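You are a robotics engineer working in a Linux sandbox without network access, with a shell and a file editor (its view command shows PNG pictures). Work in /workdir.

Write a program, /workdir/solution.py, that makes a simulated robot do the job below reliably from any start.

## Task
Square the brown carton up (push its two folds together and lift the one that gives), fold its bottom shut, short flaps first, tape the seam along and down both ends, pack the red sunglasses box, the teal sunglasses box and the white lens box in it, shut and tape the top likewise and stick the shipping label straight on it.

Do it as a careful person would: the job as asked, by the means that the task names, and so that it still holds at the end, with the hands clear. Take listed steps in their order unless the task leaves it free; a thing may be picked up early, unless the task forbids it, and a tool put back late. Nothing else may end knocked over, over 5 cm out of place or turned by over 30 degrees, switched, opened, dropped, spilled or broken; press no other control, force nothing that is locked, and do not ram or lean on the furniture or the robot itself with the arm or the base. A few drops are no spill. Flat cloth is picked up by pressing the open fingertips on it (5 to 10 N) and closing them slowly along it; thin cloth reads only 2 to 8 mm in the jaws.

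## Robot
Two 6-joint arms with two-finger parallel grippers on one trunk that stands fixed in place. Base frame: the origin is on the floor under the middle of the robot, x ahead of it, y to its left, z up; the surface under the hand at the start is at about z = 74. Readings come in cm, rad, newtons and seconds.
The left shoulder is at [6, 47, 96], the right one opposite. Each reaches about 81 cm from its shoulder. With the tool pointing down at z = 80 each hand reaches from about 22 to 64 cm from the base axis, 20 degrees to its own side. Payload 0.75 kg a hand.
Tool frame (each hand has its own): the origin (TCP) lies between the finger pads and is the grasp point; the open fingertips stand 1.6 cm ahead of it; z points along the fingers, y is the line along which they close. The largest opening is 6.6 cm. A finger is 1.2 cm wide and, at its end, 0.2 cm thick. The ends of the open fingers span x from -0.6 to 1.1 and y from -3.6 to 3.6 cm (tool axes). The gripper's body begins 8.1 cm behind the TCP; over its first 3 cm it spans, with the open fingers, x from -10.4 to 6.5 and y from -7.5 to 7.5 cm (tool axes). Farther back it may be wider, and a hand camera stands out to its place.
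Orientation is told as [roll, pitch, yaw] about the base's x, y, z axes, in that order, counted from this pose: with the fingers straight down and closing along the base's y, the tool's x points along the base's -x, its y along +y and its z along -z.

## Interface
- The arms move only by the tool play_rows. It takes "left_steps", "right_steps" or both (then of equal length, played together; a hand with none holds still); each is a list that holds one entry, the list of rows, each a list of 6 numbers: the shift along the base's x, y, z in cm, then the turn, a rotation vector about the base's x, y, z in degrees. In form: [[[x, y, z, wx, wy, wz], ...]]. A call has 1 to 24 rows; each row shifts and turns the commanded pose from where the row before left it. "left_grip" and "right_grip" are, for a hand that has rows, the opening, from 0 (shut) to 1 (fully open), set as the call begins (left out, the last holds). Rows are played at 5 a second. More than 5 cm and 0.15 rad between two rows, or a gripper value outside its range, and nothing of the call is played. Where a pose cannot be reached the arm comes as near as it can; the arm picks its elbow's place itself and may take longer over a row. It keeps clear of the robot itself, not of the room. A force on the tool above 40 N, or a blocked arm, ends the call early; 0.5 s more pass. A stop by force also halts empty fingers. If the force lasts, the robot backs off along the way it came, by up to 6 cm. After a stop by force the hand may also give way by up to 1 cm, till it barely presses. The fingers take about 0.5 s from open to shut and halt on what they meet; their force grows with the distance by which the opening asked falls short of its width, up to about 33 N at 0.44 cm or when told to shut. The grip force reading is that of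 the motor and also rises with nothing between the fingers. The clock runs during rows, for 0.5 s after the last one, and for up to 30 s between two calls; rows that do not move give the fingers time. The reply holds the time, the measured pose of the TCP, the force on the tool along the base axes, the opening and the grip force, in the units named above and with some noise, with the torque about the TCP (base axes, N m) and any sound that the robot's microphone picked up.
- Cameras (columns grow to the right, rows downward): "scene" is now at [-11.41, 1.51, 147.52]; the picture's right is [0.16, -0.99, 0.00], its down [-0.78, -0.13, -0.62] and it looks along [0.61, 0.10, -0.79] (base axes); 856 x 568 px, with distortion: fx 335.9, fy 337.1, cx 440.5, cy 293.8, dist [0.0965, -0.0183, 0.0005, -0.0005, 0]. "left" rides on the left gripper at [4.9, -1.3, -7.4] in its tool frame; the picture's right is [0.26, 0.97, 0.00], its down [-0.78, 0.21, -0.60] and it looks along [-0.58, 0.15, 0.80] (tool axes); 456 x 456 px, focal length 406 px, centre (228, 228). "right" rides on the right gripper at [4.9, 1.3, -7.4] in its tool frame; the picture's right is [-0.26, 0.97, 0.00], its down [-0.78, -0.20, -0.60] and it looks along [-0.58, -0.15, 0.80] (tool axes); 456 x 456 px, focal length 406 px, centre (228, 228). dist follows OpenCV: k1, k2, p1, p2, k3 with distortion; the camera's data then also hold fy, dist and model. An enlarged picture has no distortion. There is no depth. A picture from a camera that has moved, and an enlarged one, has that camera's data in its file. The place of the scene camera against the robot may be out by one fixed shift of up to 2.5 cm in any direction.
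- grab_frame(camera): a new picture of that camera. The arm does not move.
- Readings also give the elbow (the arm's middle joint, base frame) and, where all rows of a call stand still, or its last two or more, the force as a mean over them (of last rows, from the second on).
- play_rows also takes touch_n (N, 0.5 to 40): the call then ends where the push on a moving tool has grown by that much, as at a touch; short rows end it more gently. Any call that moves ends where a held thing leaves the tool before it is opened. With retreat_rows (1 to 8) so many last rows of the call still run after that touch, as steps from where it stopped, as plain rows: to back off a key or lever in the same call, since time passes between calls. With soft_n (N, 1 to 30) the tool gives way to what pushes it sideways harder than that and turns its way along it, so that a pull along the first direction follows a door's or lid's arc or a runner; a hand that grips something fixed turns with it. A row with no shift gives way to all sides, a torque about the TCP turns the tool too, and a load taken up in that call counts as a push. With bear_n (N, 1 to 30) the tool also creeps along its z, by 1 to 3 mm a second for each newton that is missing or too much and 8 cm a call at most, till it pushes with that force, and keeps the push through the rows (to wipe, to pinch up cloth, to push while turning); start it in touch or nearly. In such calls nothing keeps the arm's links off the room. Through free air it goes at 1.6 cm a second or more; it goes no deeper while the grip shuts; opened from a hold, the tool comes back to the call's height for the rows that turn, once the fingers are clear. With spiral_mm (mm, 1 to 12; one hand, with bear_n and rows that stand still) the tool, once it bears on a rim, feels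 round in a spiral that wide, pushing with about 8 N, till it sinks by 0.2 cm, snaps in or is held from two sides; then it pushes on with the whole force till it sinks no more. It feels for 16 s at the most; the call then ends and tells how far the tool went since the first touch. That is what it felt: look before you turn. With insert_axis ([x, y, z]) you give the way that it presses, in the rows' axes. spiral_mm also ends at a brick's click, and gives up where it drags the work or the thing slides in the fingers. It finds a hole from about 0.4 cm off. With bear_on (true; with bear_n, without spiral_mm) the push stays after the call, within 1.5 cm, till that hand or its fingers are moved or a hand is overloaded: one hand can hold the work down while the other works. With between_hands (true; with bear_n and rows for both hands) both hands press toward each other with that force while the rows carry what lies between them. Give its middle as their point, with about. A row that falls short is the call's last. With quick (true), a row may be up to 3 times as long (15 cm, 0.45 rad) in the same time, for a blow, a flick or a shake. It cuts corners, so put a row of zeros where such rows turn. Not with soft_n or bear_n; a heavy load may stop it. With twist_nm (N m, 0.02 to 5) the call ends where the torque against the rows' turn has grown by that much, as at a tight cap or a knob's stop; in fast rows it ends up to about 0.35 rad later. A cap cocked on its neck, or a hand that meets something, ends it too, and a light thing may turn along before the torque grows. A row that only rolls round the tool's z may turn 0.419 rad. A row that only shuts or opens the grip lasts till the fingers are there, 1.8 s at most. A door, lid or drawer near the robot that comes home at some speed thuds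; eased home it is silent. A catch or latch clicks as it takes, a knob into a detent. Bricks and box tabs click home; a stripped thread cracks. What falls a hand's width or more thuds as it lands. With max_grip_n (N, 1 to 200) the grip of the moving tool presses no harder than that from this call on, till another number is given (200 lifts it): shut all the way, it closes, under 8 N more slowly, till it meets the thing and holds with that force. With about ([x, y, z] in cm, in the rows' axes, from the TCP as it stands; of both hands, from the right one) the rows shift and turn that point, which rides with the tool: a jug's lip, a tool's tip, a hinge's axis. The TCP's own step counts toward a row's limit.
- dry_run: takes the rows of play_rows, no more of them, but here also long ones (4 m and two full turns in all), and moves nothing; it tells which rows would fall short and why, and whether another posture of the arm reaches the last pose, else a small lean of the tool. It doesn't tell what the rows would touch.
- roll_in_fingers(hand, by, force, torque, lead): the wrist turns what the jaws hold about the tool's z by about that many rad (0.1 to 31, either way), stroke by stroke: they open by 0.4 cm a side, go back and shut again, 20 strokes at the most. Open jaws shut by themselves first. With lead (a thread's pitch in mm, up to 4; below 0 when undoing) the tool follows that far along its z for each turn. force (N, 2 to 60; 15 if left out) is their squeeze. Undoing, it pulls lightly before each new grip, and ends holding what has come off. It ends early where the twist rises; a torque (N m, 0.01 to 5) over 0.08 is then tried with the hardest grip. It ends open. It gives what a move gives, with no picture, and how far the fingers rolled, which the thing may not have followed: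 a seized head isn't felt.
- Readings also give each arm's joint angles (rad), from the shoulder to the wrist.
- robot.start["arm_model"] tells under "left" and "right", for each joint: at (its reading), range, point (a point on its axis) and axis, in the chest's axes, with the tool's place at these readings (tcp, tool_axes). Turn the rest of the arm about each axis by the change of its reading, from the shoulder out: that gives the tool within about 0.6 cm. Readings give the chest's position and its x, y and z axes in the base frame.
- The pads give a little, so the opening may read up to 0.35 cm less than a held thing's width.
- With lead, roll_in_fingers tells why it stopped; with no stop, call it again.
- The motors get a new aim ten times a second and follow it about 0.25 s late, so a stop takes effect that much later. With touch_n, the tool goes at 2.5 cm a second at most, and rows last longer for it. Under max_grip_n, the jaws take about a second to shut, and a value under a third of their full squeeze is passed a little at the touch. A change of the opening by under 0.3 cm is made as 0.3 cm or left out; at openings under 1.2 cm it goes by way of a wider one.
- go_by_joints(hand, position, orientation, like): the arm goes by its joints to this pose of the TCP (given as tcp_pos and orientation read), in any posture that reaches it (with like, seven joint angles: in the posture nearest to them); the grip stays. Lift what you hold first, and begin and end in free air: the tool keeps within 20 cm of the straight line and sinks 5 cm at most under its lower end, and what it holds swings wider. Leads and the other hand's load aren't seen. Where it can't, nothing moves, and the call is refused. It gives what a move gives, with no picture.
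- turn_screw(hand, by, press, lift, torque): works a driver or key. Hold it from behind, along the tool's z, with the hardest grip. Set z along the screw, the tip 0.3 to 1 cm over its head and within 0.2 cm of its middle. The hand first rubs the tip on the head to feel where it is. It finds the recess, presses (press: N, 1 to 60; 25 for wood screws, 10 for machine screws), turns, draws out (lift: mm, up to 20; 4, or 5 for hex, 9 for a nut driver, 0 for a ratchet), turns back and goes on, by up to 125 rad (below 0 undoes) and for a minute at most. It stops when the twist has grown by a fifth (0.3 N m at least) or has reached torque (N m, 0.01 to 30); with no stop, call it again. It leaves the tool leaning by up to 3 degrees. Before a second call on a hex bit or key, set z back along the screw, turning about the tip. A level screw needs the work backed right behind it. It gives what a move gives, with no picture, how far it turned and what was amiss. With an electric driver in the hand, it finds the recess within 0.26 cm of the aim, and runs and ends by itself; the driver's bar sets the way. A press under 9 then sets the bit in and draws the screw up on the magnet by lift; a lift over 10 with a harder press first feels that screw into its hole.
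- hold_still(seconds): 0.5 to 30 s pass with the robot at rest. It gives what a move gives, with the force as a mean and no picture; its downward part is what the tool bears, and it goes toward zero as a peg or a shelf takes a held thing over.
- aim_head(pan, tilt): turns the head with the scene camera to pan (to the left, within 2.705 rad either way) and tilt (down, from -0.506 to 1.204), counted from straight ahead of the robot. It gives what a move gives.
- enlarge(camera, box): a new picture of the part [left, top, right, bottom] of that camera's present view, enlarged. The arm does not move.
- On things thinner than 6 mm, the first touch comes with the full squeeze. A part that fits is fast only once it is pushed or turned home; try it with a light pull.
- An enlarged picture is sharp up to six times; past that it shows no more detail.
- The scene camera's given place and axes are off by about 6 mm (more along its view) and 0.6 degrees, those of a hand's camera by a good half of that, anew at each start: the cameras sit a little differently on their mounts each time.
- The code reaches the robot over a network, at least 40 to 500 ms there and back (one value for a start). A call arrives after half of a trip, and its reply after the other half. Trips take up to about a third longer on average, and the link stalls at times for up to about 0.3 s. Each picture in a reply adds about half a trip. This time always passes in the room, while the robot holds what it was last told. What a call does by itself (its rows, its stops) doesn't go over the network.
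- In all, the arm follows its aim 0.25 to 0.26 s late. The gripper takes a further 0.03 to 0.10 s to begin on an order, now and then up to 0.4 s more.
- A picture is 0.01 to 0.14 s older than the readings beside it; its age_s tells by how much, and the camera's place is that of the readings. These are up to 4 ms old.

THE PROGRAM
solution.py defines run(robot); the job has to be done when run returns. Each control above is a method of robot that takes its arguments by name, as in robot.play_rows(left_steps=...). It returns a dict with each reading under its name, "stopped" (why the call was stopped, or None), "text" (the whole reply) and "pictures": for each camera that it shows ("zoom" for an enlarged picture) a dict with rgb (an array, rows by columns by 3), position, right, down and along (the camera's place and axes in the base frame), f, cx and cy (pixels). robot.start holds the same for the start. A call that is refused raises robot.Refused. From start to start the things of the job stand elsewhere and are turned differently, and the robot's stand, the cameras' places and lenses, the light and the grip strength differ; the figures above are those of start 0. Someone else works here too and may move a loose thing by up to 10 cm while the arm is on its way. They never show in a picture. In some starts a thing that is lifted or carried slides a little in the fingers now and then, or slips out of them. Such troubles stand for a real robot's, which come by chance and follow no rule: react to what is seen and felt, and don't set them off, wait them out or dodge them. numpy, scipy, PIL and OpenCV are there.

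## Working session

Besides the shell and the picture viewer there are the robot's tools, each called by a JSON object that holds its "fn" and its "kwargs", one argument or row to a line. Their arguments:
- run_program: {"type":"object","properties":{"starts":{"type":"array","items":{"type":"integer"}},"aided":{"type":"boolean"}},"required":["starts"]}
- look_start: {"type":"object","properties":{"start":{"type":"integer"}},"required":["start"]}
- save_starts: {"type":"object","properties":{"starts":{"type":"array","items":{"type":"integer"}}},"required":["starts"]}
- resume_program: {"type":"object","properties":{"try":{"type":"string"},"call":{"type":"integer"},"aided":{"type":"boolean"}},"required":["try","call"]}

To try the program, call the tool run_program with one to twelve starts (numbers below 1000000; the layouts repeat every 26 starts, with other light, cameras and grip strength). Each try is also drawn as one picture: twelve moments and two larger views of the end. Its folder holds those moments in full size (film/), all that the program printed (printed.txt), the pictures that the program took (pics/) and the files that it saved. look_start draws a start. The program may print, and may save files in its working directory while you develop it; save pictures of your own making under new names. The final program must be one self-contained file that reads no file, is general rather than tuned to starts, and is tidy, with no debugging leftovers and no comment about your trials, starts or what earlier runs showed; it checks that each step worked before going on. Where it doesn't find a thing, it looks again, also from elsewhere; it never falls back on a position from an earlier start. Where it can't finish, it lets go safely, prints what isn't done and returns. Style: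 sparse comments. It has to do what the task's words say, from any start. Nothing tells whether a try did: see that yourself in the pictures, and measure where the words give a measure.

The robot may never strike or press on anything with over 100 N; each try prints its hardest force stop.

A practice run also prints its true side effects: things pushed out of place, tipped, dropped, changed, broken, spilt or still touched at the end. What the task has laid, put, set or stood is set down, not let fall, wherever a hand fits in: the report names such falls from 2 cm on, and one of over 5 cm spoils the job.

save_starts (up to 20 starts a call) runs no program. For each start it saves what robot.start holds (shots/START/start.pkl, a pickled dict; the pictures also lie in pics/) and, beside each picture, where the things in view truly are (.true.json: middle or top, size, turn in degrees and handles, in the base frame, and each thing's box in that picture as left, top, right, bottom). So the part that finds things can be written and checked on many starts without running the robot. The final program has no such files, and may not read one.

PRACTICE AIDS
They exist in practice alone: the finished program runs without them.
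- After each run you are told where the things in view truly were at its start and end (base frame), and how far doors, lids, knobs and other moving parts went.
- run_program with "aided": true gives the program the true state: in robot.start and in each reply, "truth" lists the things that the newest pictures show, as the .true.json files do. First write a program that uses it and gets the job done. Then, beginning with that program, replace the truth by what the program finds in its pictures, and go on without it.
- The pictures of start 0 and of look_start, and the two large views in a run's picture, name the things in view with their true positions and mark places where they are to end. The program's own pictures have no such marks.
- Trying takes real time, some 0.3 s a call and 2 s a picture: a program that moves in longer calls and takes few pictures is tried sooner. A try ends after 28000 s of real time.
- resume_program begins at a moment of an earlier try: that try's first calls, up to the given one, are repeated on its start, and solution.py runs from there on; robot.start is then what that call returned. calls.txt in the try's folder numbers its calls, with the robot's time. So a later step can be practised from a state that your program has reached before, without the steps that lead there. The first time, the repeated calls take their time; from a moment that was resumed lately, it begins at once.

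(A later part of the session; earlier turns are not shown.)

{"fn": "run_program", "kwargs": {
  "starts": [0,2,3,4,5,6,7,8,9,10,11,12],
  "aided": true
}}

```text
start 0: the program ran to its end; ended at 2183 s after 993 calls; force stops 0; side effects: none; picture: runs/101_start0/film.png
truly, at the start (base frame, cm): brown carton middle [41.3, -1.8, 74.2], turned -74.0 degrees; red sunglasses box middle [32.8, 24.5, 76.1], turned -107.0 degrees; brown carton inside top [37.0, -3.0, 82.8], turned -74.0 degrees; teal sunglasses box middle [43.3, 33.3, 76.1], turned 93.0 degrees; white lens box middle [50.0, 18.2, 76.0], turned 160.0 degrees; shipping label middle [62.6, 30.6, 81.5], turned -75.0 degrees; brown carton left bottom flap middle [31.7, -0.9, 74.9], turned to 0.0 degrees (shut 90.0, open 0.0); brown carton front bottom flap middle [32.3, -4.4, 74.2], turned to 0.0 degrees (shut 90.0, open 0.0); brown carton left wall middle [40.3, 1.6, 74.9], turned to 2.0 degrees (shut 90.0, open 0.0); brown carton back bottom flap middle [37.0, -20.7, 75.2], turned to 0.0 degrees (shut 90.0, open 0.0); brown carton left top flap middle [48.9, 4.1, 74.9], turned to 0.0 degrees (shut 90.0, open 0.0); brown carton back wall middle [46.0, -18.1, 75.2], turned to 178.0 degrees (shut 90.0, open 0.0); brown carton front top flap middle [50.3, 0.8, 74.2], turned to 0.0 degrees (shut 90.0, open 0.0); label feeder middle [65.1, 31.3, 77.7], turned -75.0 degrees; brown carton back top flap middle [55.0, -15.5, 75.2], turned to 0.0 degrees (shut 90.0, open 0.0)
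truly, at the end (base frame, cm): brown carton middle [43.7, -7.6, 79.2], turned -39.0 degrees; shipping label middle [35.3, -16.8, 84.5], turned -127.0 degrees; red tape gun middle [46.7, -37.9, 76.9], turned -9.0 degrees; brown carton back top flap middle [35.6, -17.8, 84.3], turned to 90.1 degrees (shut 90.0, open 0.0); brown carton back wall middle [32.8, -21.2, 79.2], turned to 90.5 degrees (shut 90.0, open 0.0); brown carton right top flap middle [44.4, -19.3, 83.9], turned to 89.9 degrees (shut 90.0, open 0.0)
truly, parts that move: brown carton left bottom flap turns from 90 (shut) to 0 (open) degrees: 0 at the start, -14.4 to 125.1 on the way, 89.7 at the end; brown carton front bottom flap turns from 90 (shut) to 0 (open) degrees: 0 at the start, 0 to 90.3 on the way, 90 at the end; brown carton left wall turns from 90 (shut) to 0 (open) degrees: 2 at the start, 2 to 133.3 on the way, 89.5 at the end; brown carton back bottom flap turns from 90 (shut) to 0 (open) degrees: 0 at the start, -11.6 to 90.3 on the way, 90 at the end; brown carton left top flap turns from 90 (shut) to 0 (open) degrees: 0 at the start, -1.9 to 124.4 on the way, 89.9 at the end; brown carton back wall turns from 90 (shut) to 0 (open) degrees: 178 at the start, 46.6 to 178 on the way, 90.5 at the end; brown carton front top flap turns from 90 (shut) to 0 (open) degrees: 0 at the start, -5.5 to 90.3 on the way, 90.2 at the end; brown carton back top flap turns from 90 (shut) to 0 (open) degrees: 0 at the start, -2 to 90.3 on the way, 90.1 at the end
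DONE
cpu 95

start 2: the program ran to its end; ended at 2528 s after 1138 calls; force stops 0; side effects: none; picture: runs/101_start2/film.png
truly, at the start (base frame, cm): red sunglasses box middle [45.2, 10.1, 76.1], turned 15.0 degrees; brown carton inside top [47.2, -18.4, 82.8], turned -101.0 degrees; teal sunglasses box middle [38.7, 22.8, 76.1], turned 147.0 degrees; white lens box middle [49.7, -1.1, 76.0], turned 169.0 degrees; shipping label middle [64.7, 10.0, 81.5], turned -74.0 degrees; brown carton back bottom flap middle [39.2, -34.2, 75.2], turned to 0.0 degrees (shut 90.0, open 0.0); brown carton back wall middle [48.4, -35.9, 75.2], turned to 178.0 degrees (shut 90.0, open 0.0); brown carton front bottom flap middle [42.4, -17.5, 74.2], turned to 0.0 degrees (shut 90.0, open 0.0); brown carton left bottom flap middle [43.4, -14.1, 74.9], turned to 0.0 degrees (shut 90.0, open 0.0); brown carton right bottom flap middle [38.9, -37.7, 74.5], turned to -0.0 degrees (shut 90.0, open 0.0); brown carton left wall middle [52.2, -15.8, 74.9], turned to 2.0 degrees (shut 90.0, open 0.0); brown carton back top flap middle [57.6, -37.7, 75.2], turned to 0.0 degrees (shut 90.0, open 0.0); brown carton front top flap middle [60.8, -21.0, 74.2], turned to 0.0 degrees (shut 90.0, open 0.0); brown carton left top flap middle [61.1, -17.5, 74.9], turned to 0.0 degrees (shut 90.0, open 0.0); red tape gun middle [47.7, -55.5, 76.9], turned 5.0 degrees; carton leaflet middle [79.6, -33.8, 87.3], turned -94.0 degrees
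truly, at the end (base frame, cm): brown carton middle [42.5, -8.3, 79.2], turned -40.0 degrees; shipping label middle [33.8, -17.4, 84.5], turned -129.0 degrees; red tape gun middle [48.4, -55.5, 76.9], turned 10.0 degrees; brown carton back top flap middle [34.1, -18.3, 84.3], turned to 90.1 degrees (shut 90.0, open 0.0); brown carton back wall middle [31.3, -21.6, 79.2], turned to 90.5 degrees (shut 90.0, open 0.0); brown carton right top flap middle [42.9, -20.1, 83.9], turned to 89.9 degrees (shut 90.0, open 0.0)
truly, parts that move: brown carton back bottom flap turns from 90 (shut) to 0 (open) degrees: 0 at the start, -13.1 to 90.3 on the way, 90 at the end; brown carton back wall turns from 90 (shut) to 0 (open) degrees: 178 at the start, 47.9 to 178 on the way, 90.5 at the end; brown carton front bottom flap turns from 90 (shut) to 0 (open) degrees: 0 at the start, 0 to 90.3 on the way, 90 at the end; brown carton left bottom flap turns from 90 (shut) to 0 (open) degrees: 0 at the start, -14.4 to 127.3 on the way, 89.7 at the end; brown carton right bottom flap turns from 90 (shut) to 0 (open) degrees: -0 at the start, -9.6 to 132.2 on the way, 89.7 at the end; brown carton left wall turns from 90 (shut) to 0 (open) degrees: 2 at the start, 2 to 132.1 on the way, 89.5 at the end; brown carton back top flap turns from 90 (shut) to 0 (open) degrees: 0 at the start, -0.9 to 90.3 on the way, 90.1 at the end; brown carton front top flap turns from 90 (shut) to 0 (open) degrees: 0 at the start, -5.6 to 90.3 on the way, 90.2 at the end
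fill: the teal box isn't where it was
DONE
cpu 103

start 3: the program ran to its end; ended at 3923 s after 2256 calls; force stops 0; side effects: none; picture: runs/101_start3/film.png
truly, at the start (base frame, cm): brown carton middle [36.1, -19.7, 74.2], turned -96.0 degrees; red sunglasses box middle [41.6, 1.4, 76.1], turned -11.0 degrees; brown carton inside top [31.7, -19.2, 82.8], turned -96.0 degrees; teal sunglasses box middle [32.8, 22.2, 76.1], turned 84.0 degrees; white lens box middle [60.5, -5.2, 76.0], turned 81.0 degrees; shipping label middle [50.1, 18.3, 81.5], turned -101.0 degrees; brown carton left wall middle [36.5, -16.2, 74.9], turned to 2.0 degrees (shut 90.0, open 0.0); brown carton left top flap middle [45.4, -17.2, 74.9], turned to 0.0 degrees (shut 90.0, open 0.0); brown carton left bottom flap middle [27.6, -15.2, 74.9], turned to 0.0 degrees (shut 90.0, open 0.0); brown carton front top flap middle [45.4, -20.7, 74.2], turned to 0.0 degrees (shut 90.0, open 0.0); brown carton front bottom flap middle [26.8, -18.6, 74.2], turned to 0.0 degrees (shut 90.0, open 0.0); brown carton back wall middle [34.2, -36.6, 75.2], turned to 178.0 degrees (shut 90.0, open 0.0); brown carton back top flap middle [43.6, -37.6, 75.2], turned to 0.0 degrees (shut 90.0, open 0.0); brown carton back bottom flap middle [24.9, -35.5, 75.2], turned to 0.0 degrees (shut 90.0, open 0.0); label feeder middle [52.7, 17.8, 77.7], turned -101.0 degrees; carton leaflet middle [76.3, -23.7, 87.3], turned -88.0 degrees
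truly, at the end (base frame, cm): brown carton middle [32.5, -25.2, 87.6], turned -35.0 degrees; red sunglasses box middle [30.8, 22.4, 76.1], turned 2.0 degrees; brown carton inside top [37.5, -18.1, 92.1], turned -35.0 degrees; teal sunglasses box middle [29.9, 31.3, 76.1], turned 2.0 degrees; white lens box middle [53.6, 31.1, 76.0], turned 92.0 degrees; shipping label middle [50.1, 18.3, 81.5], turned -101.0 degrees; red tape gun middle [48.1, -55.1, 76.9], turned 0.0 degrees; brown carton right wall middle [47.7, -25.3, 87.6], turned to 87.7 degrees (shut 90.0, open 0.0); brown carton front top flap middle [32.6, -25.1, 78.3], turned to 0.8 degrees (shut 90.0, open 0.0); brown carton right bottom flap middle [44.3, -22.7, 92.3], turned to 90.0 degrees (shut 90.0, open 0.0); brown carton front bottom flap middle [35.0, -21.6, 92.7], turned to 90.1 degrees (shut 90.0, open 0.0); brown carton back bottom flap middle [40.6, -14.9, 92.7], turned to 90.3 degrees (shut 90.0, open 0.0); brown carton left bottom flap middle [31.3, -13.8, 92.3], turned to 90.0 degrees (shut 90.0, open 0.0)
truly, parts that move: brown carton left wall turns from 90 (shut) to 0 (open) degrees: 2 at the start, 2 to 128.6 on the way, 87.7 at the end; brown carton left top flap turns from 90 (shut) to 0 (open) degrees: 0 at the start, -1 to 0 on the way, -0.6 at the end; brown carton left bottom flap turns from 90 (shut) to 0 (open) degrees: 0 at the start, -14 to 126.7 on the way, 90 at the end; brown carton front top flap turns from 90 (shut) to 0 (open) degrees: 0 at the start, -4.7 to 6 on the way, 0.8 at the end; brown carton front bottom flap turns from 90 (shut) to 0 (open) degrees: 0 at the start, -4.4 to 90.3 on the way, 90.1 at the end; brown carton back wall turns from 90 (shut) to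 0 (open) degrees: 178 at the start, 51.4 to 178 on the way, 92.3 at the end; brown carton back top flap turns from 90 (shut) to 0 (open) degrees: 0 at the start, -5.9 to 6 on the way, -1 at the end; brown carton back bottom flap turns from 90 (shut) to 0 (open) degrees: 0 at the start, -16.1 to 90.3 on the way, 90.3 at the end
FAILED tape the bottom it doesn't come right
cpu 201

start 4: the program ran to its end; ended at 2231 s after 1093 calls; force stops 0; side effects: none; picture: runs/101_start4/film.png
truly, at the start (base frame, cm): red sunglasses box middle [37.1, 0.4, 76.1], turned -27.0 degrees; brown carton inside top [36.0, -23.1, 82.8], turned -90.0 degrees; teal sunglasses box middle [41.9, 16.7, 76.1], turned -28.0 degrees; white lens box middle [53.2, -1.4, 76.0], turned 95.0 degrees; shipping label middle [57.3, 12.8, 81.5], turned -73.0 degrees; brown carton front top flap middle [49.9, -23.2, 74.2], turned to 0.0 degrees (shut 90.0, open 0.0); brown carton left wall middle [40.5, -19.7, 74.9], turned to 2.0 degrees (shut 90.0, open 0.0); brown carton left top flap middle [49.5, -19.7, 74.9], turned to 0.0 degrees (shut 90.0, open 0.0); brown carton back wall middle [40.4, -40.2, 75.2], turned to 178.0 degrees (shut 90.0, open 0.0); brown carton back top flap middle [49.8, -40.2, 75.2], turned to 0.0 degrees (shut 90.0, open 0.0); brown carton front bottom flap middle [31.1, -23.1, 74.2], turned to 0.0 degrees (shut 90.0, open 0.0); brown carton left bottom flap middle [31.5, -19.6, 74.9], turned to 0.0 degrees (shut 90.0, open 0.0); brown carton back bottom flap middle [31.0, -40.1, 75.2], turned to 0.0 degrees (shut 90.0, open 0.0); carton leaflet middle [75.2, -19.5, 87.3], turned -91.0 degrees; label feeder middle [59.8, 13.5, 77.7],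 turned -73.0 degrees; red tape gun middle [48.3, -63.4, 76.9], turned 20.0 degrees
truly, at the end (base frame, cm): brown carton middle [43.9, -8.7, 79.2], turned -43.0 degrees; shipping label middle [35.9, -16.5, 84.5], turned -133.0 degrees; red tape gun middle [48.4, -64.0, 76.9], turned 15.0 degrees; brown carton back top flap middle [35.2, -18.4, 84.3], turned to 90.2 degrees (shut 90.0, open 0.0); brown carton back wall middle [32.3, -21.6, 79.2], turned to 90.6 degrees (shut 90.0, open 0.0); brown carton right top flap middle [43.9, -20.5, 83.9], turned to 89.9 degrees (shut 90.0, open 0.0)
truly, parts that move: brown carton front top flap turns from 90 (shut) to 0 (open) degrees: 0 at the start, -5.5 to 90.3 on the way, 90.2 at the end; brown carton left wall turns from 90 (shut) to 0 (open) degrees: 2 at the start, 2 to 126.9 on the way, 89.4 at the end; brown carton left top flap turns from 90 (shut) to 0 (open) degrees: 0 at the start, -3.2 to 124.6 on the way, 89.9 at the end; brown carton back wall turns from 90 (shut) to 0 (open) degrees: 178 at the start, 53.1 to 178 on the way, 90.6 at the end; brown carton back top flap turns from 90 (shut) to 0 (open) degrees: 0 at the start, -2.9 to 90.3 on the way, 90.2 at the end; brown carton front bottom flap turns from 90 (shut) to 0 (open) degrees: 0 at the start, -6.7 to 90.3 on the way, 90 at the end; brown carton left bottom flap turns from 90 (shut) to 0 (open) degrees: 0 at the start, -17.7 to 126 on the way, 89.7 at the end; brown carton back bottom flap turns from 90 (shut) to 0 (open) degrees: 0 at the start, -19.8 to 90.3 on the way, 90 at the end
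DONE
cpu 105

start 5: the program ran to its end; ended at 568 s after 269 calls; force stops 0; side effects: none; picture: runs/101_start5/film.png
truly, at the start (base frame, cm): brown carton middle [49.9, -6.0, 74.2], turned -90.0 degrees; red sunglasses box middle [38.6, 12.4, 76.1], turned -156.0 degrees; brown carton inside top [45.4, -6.0, 82.8], turned -90.0 degrees; teal sunglasses box middle [40.8, 28.2, 76.1], turned 39.0 degrees; white lens box middle [66.0, 11.1, 76.0], turned -141.0 degrees; shipping label middle [65.9, 24.0, 81.5], turned -90.0 degrees; brown carton left bottom flap middle [40.9, -2.5, 74.9], turned to 0.0 degrees (shut 90.0, open 0.0); brown carton front bottom flap middle [40.5, -6.0, 74.2], turned to 0.0 degrees (shut 90.0, open 0.0); brown carton left wall middle [49.9, -2.5, 74.9], turned to 2.0 degrees (shut 90.0, open 0.0); brown carton back bottom flap middle [40.5, -23.0, 75.2], turned to 0.0 degrees (shut 90.0, open 0.0); brown carton right bottom flap middle [40.9, -26.5, 74.5], turned to -0.0 degrees (shut 90.0, open 0.0); label feeder middle [68.5, 24.0, 77.7], turned -90.0 degrees; brown carton back wall middle [49.9, -23.0, 75.2], turned to 178.0 degrees (shut 90.0, open 0.0); brown carton left top flap middle [58.9, -2.5, 74.9], turned to 0.0 degrees (shut 90.0, open 0.0); brown carton front top flap middle [59.3, -6.0, 74.2], turned to 0.0 degrees (shut 90.0, open 0.0); brown carton back top flap middle [59.3, -23.0, 75.2], turned to 0.0 degrees (shut 90.0, open 0.0)
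truly, at the end (base frame, cm): brown carton middle [36.4, 2.9, 87.6], turned -77.0 degrees; red sunglasses box middle [38.8, 41.4, 76.1], turned 179.0 degrees; teal sunglasses box middle [40.8, 28.2, 76.1], turned 39.0 degrees; white lens box middle [54.3, 41.1, 76.0], turned 140.0 degrees; shipping label middle [65.9, 24.0, 81.5], turned -90.0 degrees; red tape gun middle [52.3, -47.1, 76.9], turned 10.0 degrees; brown carton right bottom flap middle [45.9, -14.0, 96.6], turned to -0.0 degrees (shut 90.0, open 0.0)
truly, parts that move: brown carton left bottom flap turns from 90 (shut) to 0 (open) degrees: 0 at the start, 0 to 0.4 on the way, 0.3 at the end; brown carton front bottom flap turns from 90 (shut) to 0 (open) degrees: 0 at the start, 0 to 0.4 on the way, 0.3 at the end; brown carton left wall turns from 90 (shut) to 0 (open) degrees: 2 at the start, 2 to 83.9 on the way, 38.8 at the end; brown carton back bottom flap turns from 90 (shut) to 0 (open) degrees: 0 at the start, -17 to 0 on the way, -2.9 at the end; brown carton right bottom flap turns from 90 (shut) to 0 (open) degrees: -0 at the start, -0 to -0 on the way, -0 at the end; brown carton back wall turns from 90 (shut) to 0 (open) degrees: 178 at the start, 96.2 to 178 on the way, 141.2 at the end; brown carton left top flap turns from 90 (shut) to 0 (open) degrees: 0 at the start, -2.4 to 0 on the way, -1.3 at the end; brown carton front top flap turns from 90 (shut) to 0 (open) degrees: 0 at the start, 0 to 3.3 on the way, 1.2 at the end
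shut: the arms find no way to work together there
shut: the arms find no way to work together there
shut: the arms find no way to work together there
shut: the arms find no way to work together there
shut: the arms find no way to work together there
FAILED fold the bottom shut the arms find no way to work together there
cpu 36

start 6: the program ran to its end; ended at 3894 s after 2199 calls; force stops 0; side effects: none; picture: runs/101_start6/film.png
truly, at the start (base frame, cm): red sunglasses box middle [35.3, 15.3, 76.1], turned -17.0 degrees; brown carton inside top [29.2, -7.0, 82.8], turned -94.0 degrees; teal sunglasses box middle [34.1, 31.2, 76.1], turned 171.0 degrees; white lens box middle [56.8, 9.3, 76.0], turned 125.0 degrees; shipping label middle [56.7, 26.7, 81.5], turned -102.0 degrees; brown carton left wall middle [33.9, -3.8, 74.9], turned to 2.0 degrees (shut 90.0, open 0.0); brown carton left top flap middle [42.9, -4.4, 74.9], turned to 0.0 degrees (shut 90.0, open 0.0); brown carton front top flap middle [43.0, -8.0, 74.2], turned to 0.0 degrees (shut 90.0, open 0.0); brown carton left bottom flap middle [25.0, -3.2, 74.9], turned to 0.0 degrees (shut 90.0, open 0.0); brown carton front bottom flap middle [24.3, -6.7, 74.2], turned to 0.0 degrees (shut 90.0, open 0.0); brown carton back wall middle [32.5, -24.3, 75.2], turned to 178.0 degrees (shut 90.0, open 0.0); brown carton back top flap middle [41.9, -24.9, 75.2], turned to 0.0 degrees (shut 90.0, open 0.0); brown carton back bottom flap middle [23.2, -23.6, 75.2], turned to 0.0 degrees (shut 90.0, open 0.0); label feeder middle [59.2, 26.2, 77.7], turned -102.0 degrees; carton leaflet middle [75.2, -10.9, 87.3], turned -84.0 degrees
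truly, at the end (base frame, cm): brown carton middle [33.1, -24.5, 87.6], turned -40.0 degrees; red sunglasses box middle [31.4, 41.8, 76.1], turned 0.0 degrees; brown carton inside top [38.6, -17.8, 92.1], turned -40.0 degrees; teal sunglasses box middle [52.3, 41.8, 76.1], turned 179.0 degrees; white lens box middle [58.9, 10.0, 76.0], turned 108.0 degrees; shipping label middle [56.7, 26.7, 81.5], turned -102.0 degrees; red tape gun middle [51.9, -42.4, 76.9], turned 15.0 degrees; brown carton right wall middle [48.2, -25.8, 87.6], turned to 87.8 degrees (shut 90.0, open 0.0); brown carton right bottom flap middle [45.0, -22.9, 92.3], turned to 90.0 degrees (shut 90.0, open 0.0); brown carton front top flap middle [33.1, -24.5, 78.3], turned to 0.3 degrees (shut 90.0, open 0.0); brown carton front bottom flap middle [35.8, -21.2, 92.7], turned to 90.1 degrees (shut 90.0, open 0.0); brown carton back bottom flap middle [41.9, -14.9, 92.7], turned to 90.3 degrees (shut 90.0, open 0.0); brown carton back wall middle [44.6, -11.6, 87.6], turned to 92.2 degrees (shut 90.0, open 0.0); brown carton left bottom flap middle [32.7, -13.1, 92.3], turned to 90.0 degrees (shut 90.0, open 0.0); brown carton left wall middle [29.5, -10.3, 87.6], turned to 87.8 degrees (shut 90.0, open 0.0); brown carton left top flap middle [29.4, -10.2, 78.7], turned to -0.7 degrees (shut 90.0, open 0.0)
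truly, parts that move: brown carton left wall turns from 90 (shut) to 0 (open) degrees: 2 at the start, 2 to 132.2 on the way, 87.8 at the end; brown carton left top flap turns from 90 (shut) to 0 (open) degrees: 0 at the start, -1.6 to 0 on the way, -0.7 at the end; brown carton front top flap turns from 90 (shut) to 0 (open) degrees: 0 at the start, -4 to 4.5 on the way, 0.3 at the end; brown carton left bottom flap turns from 90 (shut) to 0 (open) degrees: 0 at the start, -14.8 to 126.4 on the way, 90 at the end; brown carton front bottom flap turns from 90 (shut) to 0 (open) degrees: 0 at the start, -0.3 to 90.3 on the way, 90.1 at the end; brown carton back wall turns from 90 (shut) to 0 (open) degrees: 178 at the start, 47.8 to 178 on the way, 92.2 at the end; brown carton back top flap turns from 90 (shut) to 0 (open) degrees: 0 at the start, -4 to 5.9 on the way, 1.6 at the end; brown carton back bottom flap turns from 90 (shut) to 0 (open) degrees: 0 at the start, -13 to 90.3 on the way, 90.3 at the end
FAILED tape the bottom it doesn't come right
cpu 190

start 7: the program ran to its end; ended at 2273 s after 1072 calls; force stops 0; side effects: none; picture: runs/101_start7/film.png
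truly, at the start (base frame, cm): red sunglasses box middle [37.7, 12.0, 76.1], turned -19.0 degrees; brown carton inside top [41.2, -7.4, 82.8], turned -114.0 degrees; teal sunglasses box middle [42.5, 31.5, 76.1], turned -176.0 degrees; white lens box middle [57.3, 9.9, 76.0], turned -144.0 degrees; shipping label middle [60.6, 25.6, 81.5], turned -78.0 degrees; brown carton front bottom flap middle [36.6, -5.4, 74.2], turned to 0.0 degrees (shut 90.0, open 0.0); brown carton left bottom flap middle [38.4, -2.4, 74.9], turned to 0.0 degrees (shut 90.0, open 0.0); brown carton back bottom flap middle [29.8, -21.0, 75.2], turned to 0.0 degrees (shut 90.0, open 0.0); brown carton left wall middle [46.7, -6.0, 74.9], turned to 2.0 degrees (shut 90.0, open 0.0); brown carton back wall middle [38.4, -24.8, 75.2], turned to 178.0 degrees (shut 90.0, open 0.0); brown carton left top flap middle [54.9, -9.7, 74.9], turned to 0.0 degrees (shut 90.0, open 0.0); brown carton front top flap middle [53.8, -13.0, 74.2], turned to 0.0 degrees (shut 90.0, open 0.0); brown carton back top flap middle [46.9, -28.6, 75.2], turned to 0.0 degrees (shut 90.0, open 0.0); label feeder middle [63.1, 26.2, 77.7], turned -78.0 degrees
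truly, at the end (base frame, cm): brown carton middle [42.5, -7.0, 79.2], turned -38.0 degrees; shipping label middle [33.5, -15.9, 84.5], turned -125.0 degrees; red tape gun middle [47.5, -46.6, 76.9], turned 18.0 degrees; brown carton back top flap middle [34.5, -17.3, 84.3], turned to 89.9 degrees (shut 90.0, open 0.0); brown carton back wall middle [31.8, -20.6, 79.2], turned to 90.5 degrees (shut 90.0, open 0.0); brown carton right top flap middle [43.3, -18.7, 83.9], turned to 89.9 degrees (shut 90.0, open 0.0)
truly, parts that move: brown carton front bottom flap turns from 90 (shut) to 0 (open) degrees: 0 at the start, 0 to 90.3 on the way, 90 at the end; brown carton left bottom flap turns from 90 (shut) to 0 (open) degrees: 0 at the start, -15.4 to 126.4 on the way, 89.7 at the end; brown carton back bottom flap turns from 90 (shut) to 0 (open) degrees: 0 at the start, -9.3 to 90.3 on the way, 90 at the end; brown carton left wall turns from 90 (shut) to 0 (open) degrees: 2 at the start, 2 to 132 on the way, 89.5 at the end; brown carton back wall turns from 90 (shut) to 0 (open) degrees: 178 at the start, 48 to 178 on the way, 90.5 at the end; brown carton left top flap turns from 90 (shut) to 0 (open) degrees: 0 at the start, -4.1 to 124.6 on the way, 89.9 at the end; brown carton front top flap turns from 90 (shut) to 0 (open) degrees: 0 at the start, -5.5 to 90.3 on the way, 90.2 at the end; brown carton back top flap turns from 90 (shut) to 0 (open) degrees: 0 at the start, -2.4 to 90.3 on the way, 89.9 at the end
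fill: a pose is out of reach
fill: the white box isn't where it was
fill: the white box isn't where it was
fill: the white box isn't where it was
DONE
cpu 104

start 8: the program ran to its end; ended at 1537 s after 650 calls; force stops 0; side effects: none; picture: runs/101_start8/film.png
truly, at the start (base frame, cm): brown carton middle [34.6, -18.1, 74.2], turned -81.0 degrees; red sunglasses box middle [54.0, 15.4, 76.1], turned 93.0 degrees; brown carton inside top [30.2, -18.8, 82.8], turned -81.0 degrees; teal sunglasses box middle [35.2, 6.8, 76.1], turned -70.0 degrees; white lens box middle [50.8, 1.2, 76.0], turned -177.0 degrees; shipping label middle [63.0, 13.2, 81.5], turned -93.0 degrees; brown carton back top flap middle [46.6, -33.3, 75.2], turned to 0.0 degrees (shut 90.0, open 0.0); brown carton back wall middle [37.3, -34.8, 75.2], turned to 178.0 degrees (shut 90.0, open 0.0); brown carton front top flap middle [43.8, -16.5, 74.2], turned to 0.0 degrees (shut 90.0, open 0.0); brown carton left top flap middle [42.9, -13.1, 74.9], turned to 0.0 degrees (shut 90.0, open 0.0); brown carton left wall middle [34.0, -14.6, 74.9], turned to 2.0 degrees (shut 90.0, open 0.0); brown carton back bottom flap middle [28.1, -36.3, 75.2], turned to 0.0 degrees (shut 90.0, open 0.0); brown carton front bottom flap middle [25.3, -19.6, 74.2], turned to 0.0 degrees (shut 90.0, open 0.0); brown carton left bottom flap middle [25.1, -16.0, 74.9], turned to 0.0 degrees (shut 90.0, open 0.0); carton leaflet middle [77.4, -37.8, 87.3], turned -91.0 degrees; red tape gun middle [46.5, -63.6, 76.9], turned 18.0 degrees
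truly, at the end (base frame, cm): brown carton middle [31.8, -21.6, 87.6], turned -37.0 degrees; red sunglasses box middle [34.4, 26.9, 76.1], turned 179.0 degrees; brown carton inside top [37.0, -14.7, 92.1], turned -37.0 degrees; teal sunglasses box middle [54.4, 26.3, 76.1], turned -1.0 degrees; white lens box middle [28.3, 18.2, 76.0], turned -91.0 degrees; shipping label middle [63.0, 13.2, 81.5], turned -93.0 degrees; brown carton front bottom flap middle [34.4, -18.1, 92.7], turned to 90.1 degrees (shut 90.0, open 0.0); red tape gun middle [46.9, -63.2, 76.9], turned 16.0 degrees; brown carton right bottom flap middle [43.6, -19.5, 92.3], turned to 90.0 degrees (shut 90.0, open 0.0); brown carton right wall middle [46.9, -22.2, 87.6], turned to 88.1 degrees (shut 90.0, open 0.0); brown carton front top flap middle [31.8, -21.6, 78.3], turned to 0.6 degrees (shut 90.0, open 0.0); brown carton left bottom flap middle [30.9, -10.2, 92.3], turned to 90.0 degrees (shut 90.0, open 0.0)
truly, parts that move: brown carton back top flap turns from 90 (shut) to 0 (open) degrees: 0 at the start, -3 to 6.1 on the way, 1.3 at the end; brown carton back wall turns from 90 (shut) to 0 (open) degrees: 178 at the start, 53.1 to 178 on the way, 91.9 at the end; brown carton front top flap turns from 90 (shut) to 0 (open) degrees: 0 at the start, -5 to 4.7 on the way, 0.6 at the end; brown carton left top flap turns from 90 (shut) to 0 (open) degrees: 0 at the start, -3 to 0 on the way, -0.9 at the end; brown carton left wall turns from 90 (shut) to 0 (open) degrees: 2 at the start, 2 to 126.9 on the way, 88.1 at the end; brown carton back bottom flap turns from 90 (shut) to 0 (open) degrees: 0 at the start, -44.1 to 90.3 on the way, 90.3 at the end; brown carton front bottom flap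 turns from 90 (shut) to 0 (open) degrees: 0 at the start, -2.4 to 90.3 on the way, 90.1 at the end; brown carton left bottom flap turns from 90 (shut) to 0 (open) degrees: 0 at the start, -16.3 to 126.1 on the way, 90 at the end
prepare: stopped in row 5 (left hand): the held thing left the tool; the commanded pose is now the measured one
prepare: the white box isn't where it was
turn_over: the arms find no way to work together there
turn_over: the arms find no way to work together there
turn_over: the arms find no way to work together there
turn_over: the arms find no way to work together there
turn_over: the arms find no way to work together there
FAILED turn the carton over the arms find no way to work together there
cpu 84

start 9: the program ran to its end; ended at 1936 s after 921 calls; force stops 0; side effects: none; picture: runs/101_start9/film.png
truly, at the start (base frame, cm): brown carton middle [32.8, -13.4, 74.2], turned -91.0 degrees; red sunglasses box middle [34.0, 13.1, 76.1], turned 162.0 degrees; brown carton inside top [28.3, -13.4, 82.8], turned -91.0 degrees; teal sunglasses box middle [34.0, 27.5, 76.1], turned -138.0 degrees; white lens box middle [53.1, 3.5, 76.0], turned 58.0 degrees; shipping label middle [59.8, 19.1, 81.5], turned -89.0 degrees; brown carton left wall middle [32.8, -9.9, 74.9], turned to 2.0 degrees (shut 90.0, open 0.0); brown carton left bottom flap middle [23.8, -9.8, 74.9], turned to 0.0 degrees (shut 90.0, open 0.0); brown carton left top flap middle [41.8, -10.0, 74.9], turned to 0.0 degrees (shut 90.0, open 0.0); brown carton front bottom flap middle [23.4, -13.3, 74.2], turned to 0.0 degrees (shut 90.0, open 0.0); brown carton front top flap middle [42.2, -13.5, 74.2], turned to 0.0 degrees (shut 90.0,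 open 0.0); brown carton back wall middle [32.6, -30.4, 75.2], turned to 178.0 degrees (shut 90.0, open 0.0); brown carton back bottom flap middle [23.2, -30.3, 75.2], turned to 0.0 degrees (shut 90.0, open 0.0); brown carton back top flap middle [42.0, -30.5, 75.2], turned to 0.0 degrees (shut 90.0, open 0.0); label feeder middle [62.4, 19.2, 77.7], turned -89.0 degrees
truly, at the end (base frame, cm): brown carton middle [42.5, 0.7, 79.2], turned -63.0 degrees; red sunglasses box middle [36.6, 2.0, 76.8], turned 117.0 degrees; brown carton inside top [34.8, -3.2, 74.8], turned -63.0 degrees; teal sunglasses box middle [28.6, -2.2, 76.8], turned 119.0 degrees; white lens box middle [39.2, -10.7, 76.7], turned 118.0 degrees; shipping label middle [59.8, 19.1, 81.5], turned -89.0 degrees; red tape gun middle [49.8, -49.1, 76.9], turned 15.0 degrees; brown carton right top flap middle [40.5, -14.2, 88.2], turned to -0.7 degrees (shut 90.0, open 0.0)
truly, parts that move: brown carton left wall turns from 90 (shut) to 0 (open) degrees: 2 at the start, 2 to 127.6 on the way, 88.9 at the end; brown carton left bottom flap turns from 90 (shut) to 0 (open) degrees: 0 at the start, -15.3 to 137.5 on the way, 89.7 at the end; brown carton left top flap turns from 90 (shut) to 0 (open) degrees: 0 at the start, -3.8 to 1.5 on the way, -0.9 at the end; brown carton front bottom flap turns from 90 (shut) to 0 (open) degrees: 0 at the start, -0.8 to 90.3 on the way, 90 at the end; brown carton front top flap turns from 90 (shut) to 0 (open) degrees: 0 at the start, -4.2 to 3.2 on the way, -0.1 at the end; brown carton back wall turns from 90 (shut) to 0 (open) degrees: 178 at the start, 52.4 to 178 on the way, 91.1 at the end; brown carton back bottom flap turns from 90 (shut) to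 0 (open) degrees: 0 at the start, -10.8 to 90.3 on the way, 90 at the end; brown carton back top flap turns from 90 (shut) to 0 (open) degrees: 0 at the start, -1.5 to 5 on the way, -1.4 at the end
fill: no room for the white box
fill: no room for the white box
fill: no room for the white box
fill: no room for the white box
fill: no room for the white box
FAILED pack the boxes no room for the white box
cpu 119

start 10: the program ran to its end; ended at 447 s after 287 calls; force stops 0; side effects: none; picture: runs/101_start10/film.png
truly, at the start (base frame, cm): brown carton middle [41.5, -16.8, 74.2], turned -64.0 degrees; red sunglasses box middle [39.6, 10.4, 76.1], turned 24.0 degrees; brown carton inside top [37.5, -18.7, 82.8], turned -64.0 degrees; teal sunglasses box middle [40.3, 24.4, 76.1], turned 176.0 degrees; white lens box middle [60.5, 2.2, 76.0], turned 22.0 degrees; shipping label middle [62.9, 14.1, 81.5], turned -83.0 degrees; brown carton left wall middle [40.0, -13.6, 74.9], turned to 2.0 degrees (shut 90.0, open 0.0); brown carton left bottom flap middle [31.9, -17.5, 74.9], turned to 0.0 degrees (shut 90.0, open 0.0); brown carton front bottom flap middle [33.1, -20.9, 74.2], turned to 0.0 degrees (shut 90.0, open 0.0); brown carton left top flap middle [48.1, -9.7, 74.9], turned to 0.0 degrees (shut 90.0, open 0.0); brown carton front top flap middle [50.0, -12.7, 74.2], turned to 0.0 degrees (shut 90.0, open 0.0); brown carton back wall middle [48.9, -32.1, 75.2], turned to 178.0 degrees (shut 90.0, open 0.0); brown carton back bottom flap middle [40.5, -36.1, 75.2], turned to 0.0 degrees (shut 90.0, open 0.0); brown carton back top flap middle [57.4, -28.0, 75.2], turned to 0.0 degrees (shut 90.0, open 0.0); label feeder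 middle [65.5, 14.4, 77.7], turned -83.0 degrees; red tape gun middle [49.2, -54.6, 76.9], turned 16.0 degrees
truly, at the end (base frame, cm): brown carton middle [41.5, -16.8, 74.2], turned -64.0 degrees; red sunglasses box middle [43.1, 23.4, 76.1], turned 0.0 degrees; brown carton inside top [37.5, -18.7, 82.8], turned -64.0 degrees; teal sunglasses box middle [35.5, 32.5, 76.1], turned 180.0 degrees; white lens box middle [60.5, 2.2, 76.0], turned 22.0 degrees; shipping label middle [62.9, 14.1, 81.5], turned -83.0 degrees; brown carton left wall middle [40.0, -13.6, 74.9], turned to 2.0 degrees (shut 90.0, open 0.0); brown carton left top flap middle [48.1, -9.7, 74.9], turned to 0.0 degrees (shut 90.0, open 0.0); brown carton front top flap middle [50.0, -12.7, 74.2], turned to 0.0 degrees (shut 90.0, open 0.0); label feeder middle [65.5, 14.4, 77.7], turned -83.0 degrees; brown carton left bottom flap middle [31.9, -17.5, 74.9], turned to 0.0 degrees (shut 90.0, open 0.0); brown carton front bottom flap middle [33.1, -20.9, 74.2], turned to 0.0 degrees (shut 90.0, open 0.0); brown carton back wall middle [48.9, -32.1, 75.2], turned to 178.0 degrees (shut 90.0, open 0.0); brown carton back top flap middle [57.4, -28.0, 75.2], turned to 0.0 degrees (shut 90.0, open 0.0); brown carton back bottom flap middle [40.5, -36.1, 75.2], turned to 0.0 degrees (shut 90.0, open 0.0); carton leaflet middle [79.7, -28.0, 87.3], turned -86.0 degrees
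truly, parts that move: brown carton left wall turns from 90 (shut) to 0 (open) degrees: 2 at the start, 2 to 2 on the way, 2 at the end; brown carton left bottom flap turns from 90 (shut) to 0 (open) degrees: 0 at the start, 0 to 0 on the way, 0 at the end; brown carton front bottom flap turns from 90 (shut) to 0 (open) degrees: 0 at the start, 0 to 0 on the way, 0 at the end; brown carton left top flap turns from 90 (shut) to 0 (open) degrees: 0 at the start, 0 to 0 on the way, 0 at the end; brown carton front top flap turns from 90 (shut) to 0 (open) degrees: 0 at the start, 0 to 0 on the way, 0 at the end; brown carton back wall turns from 90 (shut) to 0 (open) degrees: 178 at the start, 178 to 178 on the way, 178 at the end; brown carton back bottom flap turns from 90 (shut) to 0 (open) degrees: 0 at the start, 0 to 0 on the way, 0 at the end; brown carton back top flap turns from 90 (shut) to 0 (open) degrees: 0 at the start, 0 to 0 on the way, 0 at the end
prepare: the teal box isn't where it was
prepare: the white box isn't where it was
prepare: stopped (left hand): the arm was blocked (hand on the other arm); the commanded pose is now the measured one
prepare: stopped (left hand): the arm was blocked (hand on the other arm); the commanded pose is now the measured one
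prepare: stopped (left hand): the arm was blocked (hand on the other arm); the commanded pose is now the measured one
FAILED make room for the work stopped (left hand): the arm was blocked (hand on the other arm); the commanded pose is now the measured one
cpu 46

start 11: the program ran to its end; ended at 1178 s after 531 calls; force stops 0; side effects: none; picture: runs/101_start11/film.png
truly, at the start (base frame, cm): brown carton middle [52.0, -16.3, 74.2], turned -96.0 degrees; red sunglasses box middle [36.3, 0.8, 76.1], turned 5.0 degrees; brown carton inside top [47.6, -15.8, 82.8], turned -96.0 degrees; teal sunglasses box middle [33.9, 21.5, 76.1], turned 29.0 degrees; white lens box middle [53.4, 3.0, 76.0], turned -3.0 degrees; shipping label middle [60.9, 14.0, 81.5], turned -90.0 degrees; brown carton left bottom flap middle [43.4, -11.9, 74.9], turned to 0.0 degrees (shut 90.0, open 0.0); brown carton front bottom flap middle [42.7, -15.3, 74.2], turned to 0.0 degrees (shut 90.0, open 0.0); brown carton back bottom flap middle [40.9, -32.2, 75.2], turned to 0.0 degrees (shut 90.0, open 0.0); brown carton left wall middle [52.4, -12.8, 74.9], turned to 2.0 degrees (shut 90.0, open 0.0); brown carton back wall middle [50.2, -33.2, 75.2], turned to 178.0 degrees (shut 90.0, open 0.0); brown carton left top flap middle [61.3, -13.8, 74.9], turned to 0.0 degrees (shut 90.0, open 0.0); brown carton front top flap middle [61.4, -17.3, 74.2], turned to 0.0 degrees (shut 90.0, open 0.0); brown carton back top flap middle [59.6, -34.2, 75.2], turned to 0.0 degrees (shut 90.0, open 0.0)
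truly, at the end (base frame, cm): brown carton middle [48.4, -3.3, 74.2], turned -62.0 degrees; red sunglasses box middle [44.6, 22.9, 76.1], turned 0.0 degrees; brown carton inside top [44.5, -5.4, 82.8], turned -62.0 degrees; teal sunglasses box middle [35.8, 31.8, 76.1], turned -1.0 degrees; white lens box middle [52.2, 32.4, 76.0], turned 1.0 degrees; shipping label middle [60.6, 14.5, 81.5], turned -93.0 degrees; brown carton back bottom flap middle [49.5, -19.0, 87.8], turned to -71.4 degrees (shut 90.0, open 0.0); brown carton left wall middle [46.0, 1.0, 79.1], turned to 32.5 degrees (shut 90.0, open 0.0); brown carton left bottom flap middle [38.1, -3.3, 79.1], turned to 0.3 degrees (shut 90.0, open 0.0); brown carton front bottom flap middle [40.1, -7.8, 74.2], turned to 0.3 degrees (shut 90.0, open 0.0); brown carton right bottom flap middle [49.7, -24.5, 78.8], turned to -0.1 degrees (shut 90.0, open 0.0); brown carton back wall middle [55.2, -15.9, 83.7], turned to 147.5 degrees (shut 90.0, open 0.0); brown carton left top flap middle [54.0, 5.3, 79.1], turned to 0.2 degrees (shut 90.0, open 0.0); brown carton right wall middle [57.6, -20.3, 78.8], turned to 32.5 degrees (shut 90.0, open 0.0); brown carton front top flap middle [56.7, 1.2, 74.2], turned to 0.9 degrees (shut 90.0, open 0.0); brown carton back top flap middle [63.5, -11.4, 83.7], turned to -0.2 degrees (shut 90.0, open 0.0)
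truly, parts that move: brown carton left bottom flap turns from 90 (shut) to 0 (open) degrees: 0 at the start, 0 to 0.5 on the way, 0.3 at the end; brown carton front bottom flap turns from 90 (shut) to 0 (open) degrees: 0 at the start, -0.1 to 0.3 on the way, 0.3 at the end; brown carton back bottom flap turns from 90 (shut) to 0 (open) degrees: 0 at the start, -135.2 to 0.5 on the way, -71.4 at the end; brown carton left wall turns from 90 (shut) to 0 (open) degrees: 2 at the start, 2 to 94.5 on the way, 32.5 at the end; brown carton back wall turns from 90 (shut) to 0 (open) degrees: 178 at the start, 85.5 to 178 on the way, 147.5 at the end; brown carton left top flap turns from 90 (shut) to 0 (open) degrees: 0 at the start, -0.2 to 7.4 on the way, 0.2 at the end; brown carton front top flap turns from 90 (shut) to 0 (open) degrees: 0 at the start, 0 to 2.6 on the way, 0.9 at the end; brown carton back top flap turns from 90 (shut) to 0 (open) degrees: 0 at the start, -0.3 to 0.4 on the way, -0.2 at the end
prepare: the white box isn't where it was
stand: stopped in row 3 (right hand): the held thing left the tool; the commanded pose is now the measured one
stand: the fingers have missed a flap
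stand: the fingers have missed a flap
stand: the fingers have missed a flap
stand: the fingers have missed a flap
FAILED square the carton up the fingers have missed a flap
cpu 59

start 12: the program ran to its end; ended at 1672 s after 758 calls; force stops 0; side effects: none; picture: runs/101_start12/film.png
truly, at the start (base frame, cm): red sunglasses box middle [52.6, -5.2, 76.1], turned 14.0 degrees; brown carton inside top [38.6, -27.5, 82.8], turned -78.0 degrees; teal sunglasses box middle [33.4, 7.8, 76.1], turned -60.0 degrees; white lens box middle [45.9, 10.3, 76.0], turned 35.0 degrees; shipping label middle [62.6, 12.6, 81.5], turned -87.0 degrees; brown carton left wall middle [42.2, -23.2, 74.9], turned to 2.0 degrees (shut 90.0, open 0.0); brown carton left bottom flap middle [33.4, -25.0, 74.9], turned to 0.0 degrees (shut 90.0, open 0.0); brown carton front bottom flap middle [33.8, -28.6, 74.2], turned to 0.0 degrees (shut 90.0, open 0.0); brown carton left top flap middle [51.0, -21.3, 74.9], turned to 0.0 degrees (shut 90.0, open 0.0); brown carton front top flap middle [52.1, -24.6, 74.2], turned to 0.0 degrees (shut 90.0, open 0.0); brown carton back wall middle [46.5, -43.2, 75.2], turned to 178.0 degrees (shut 90.0, open 0.0); brown carton back bottom flap middle [37.3, -45.2, 75.2], turned to 0.0 degrees (shut 90.0, open 0.0); brown carton back top flap middle [55.7, -41.3, 75.2], turned to 0.0 degrees (shut 90.0, open 0.0)
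truly, at the end (base frame, cm): brown carton middle [44.2, 3.5, 79.2], turned -61.0 degrees; red sunglasses box middle [38.7, 4.9, 76.8], turned -59.0 degrees; brown carton inside top [36.6, -0.6, 74.8], turned -61.0 degrees; teal sunglasses box middle [30.6, 0.2, 76.8], turned -60.0 degrees; shipping label middle [62.6, 12.6, 81.5], turned -87.0 degrees; red tape gun middle [53.6, -60.1, 76.9], turned -2.0 degrees
truly, parts that move: brown carton left wall turns from 90 (shut) to 0 (open) degrees: 2 at the start, 2 to 130.2 on the way, 88.4 at the end; brown carton left bottom flap turns from 90 (shut) to 0 (open) degrees: 0 at the start, -16.2 to 137.2 on the way, 89.8 at the end; brown carton front bottom flap turns from 90 (shut) to 0 (open) degrees: 0 at the start, -2.2 to 90.3 on the way, 90 at the end; brown carton left top flap turns from 90 (shut) to 0 (open) degrees: 0 at the start, -3.3 to 2.3 on the way, 1.3 at the end; brown carton front top flap turns from 90 (shut) to 0 (open) degrees: 0 at the start, -5 to 4.1 on the way, 1.2 at the end; brown carton back wall turns from 90 (shut) to 0 (open) degrees: 178 at the start, 49.8 to 178 on the way, 91.6 at the end; brown carton back bottom flap turns from 90 (shut) to 0 (open) degrees: 0 at the start, -17 to 90.3 on the way, 90.1 at the end; brown carton back top flap turns from 90 (shut) to 0 (open) degrees: 0 at the start, -1.9 to 6.3 on the way, -1.5 at the end
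prepare: a pose is out of reach
fill: no room for the white box
fill: no room for the white box
fill: no room for the white box
fill: the white box isn't where it was
fill: no room for the white box
FAILED pack the boxes no room for the white box
cpu 89
```

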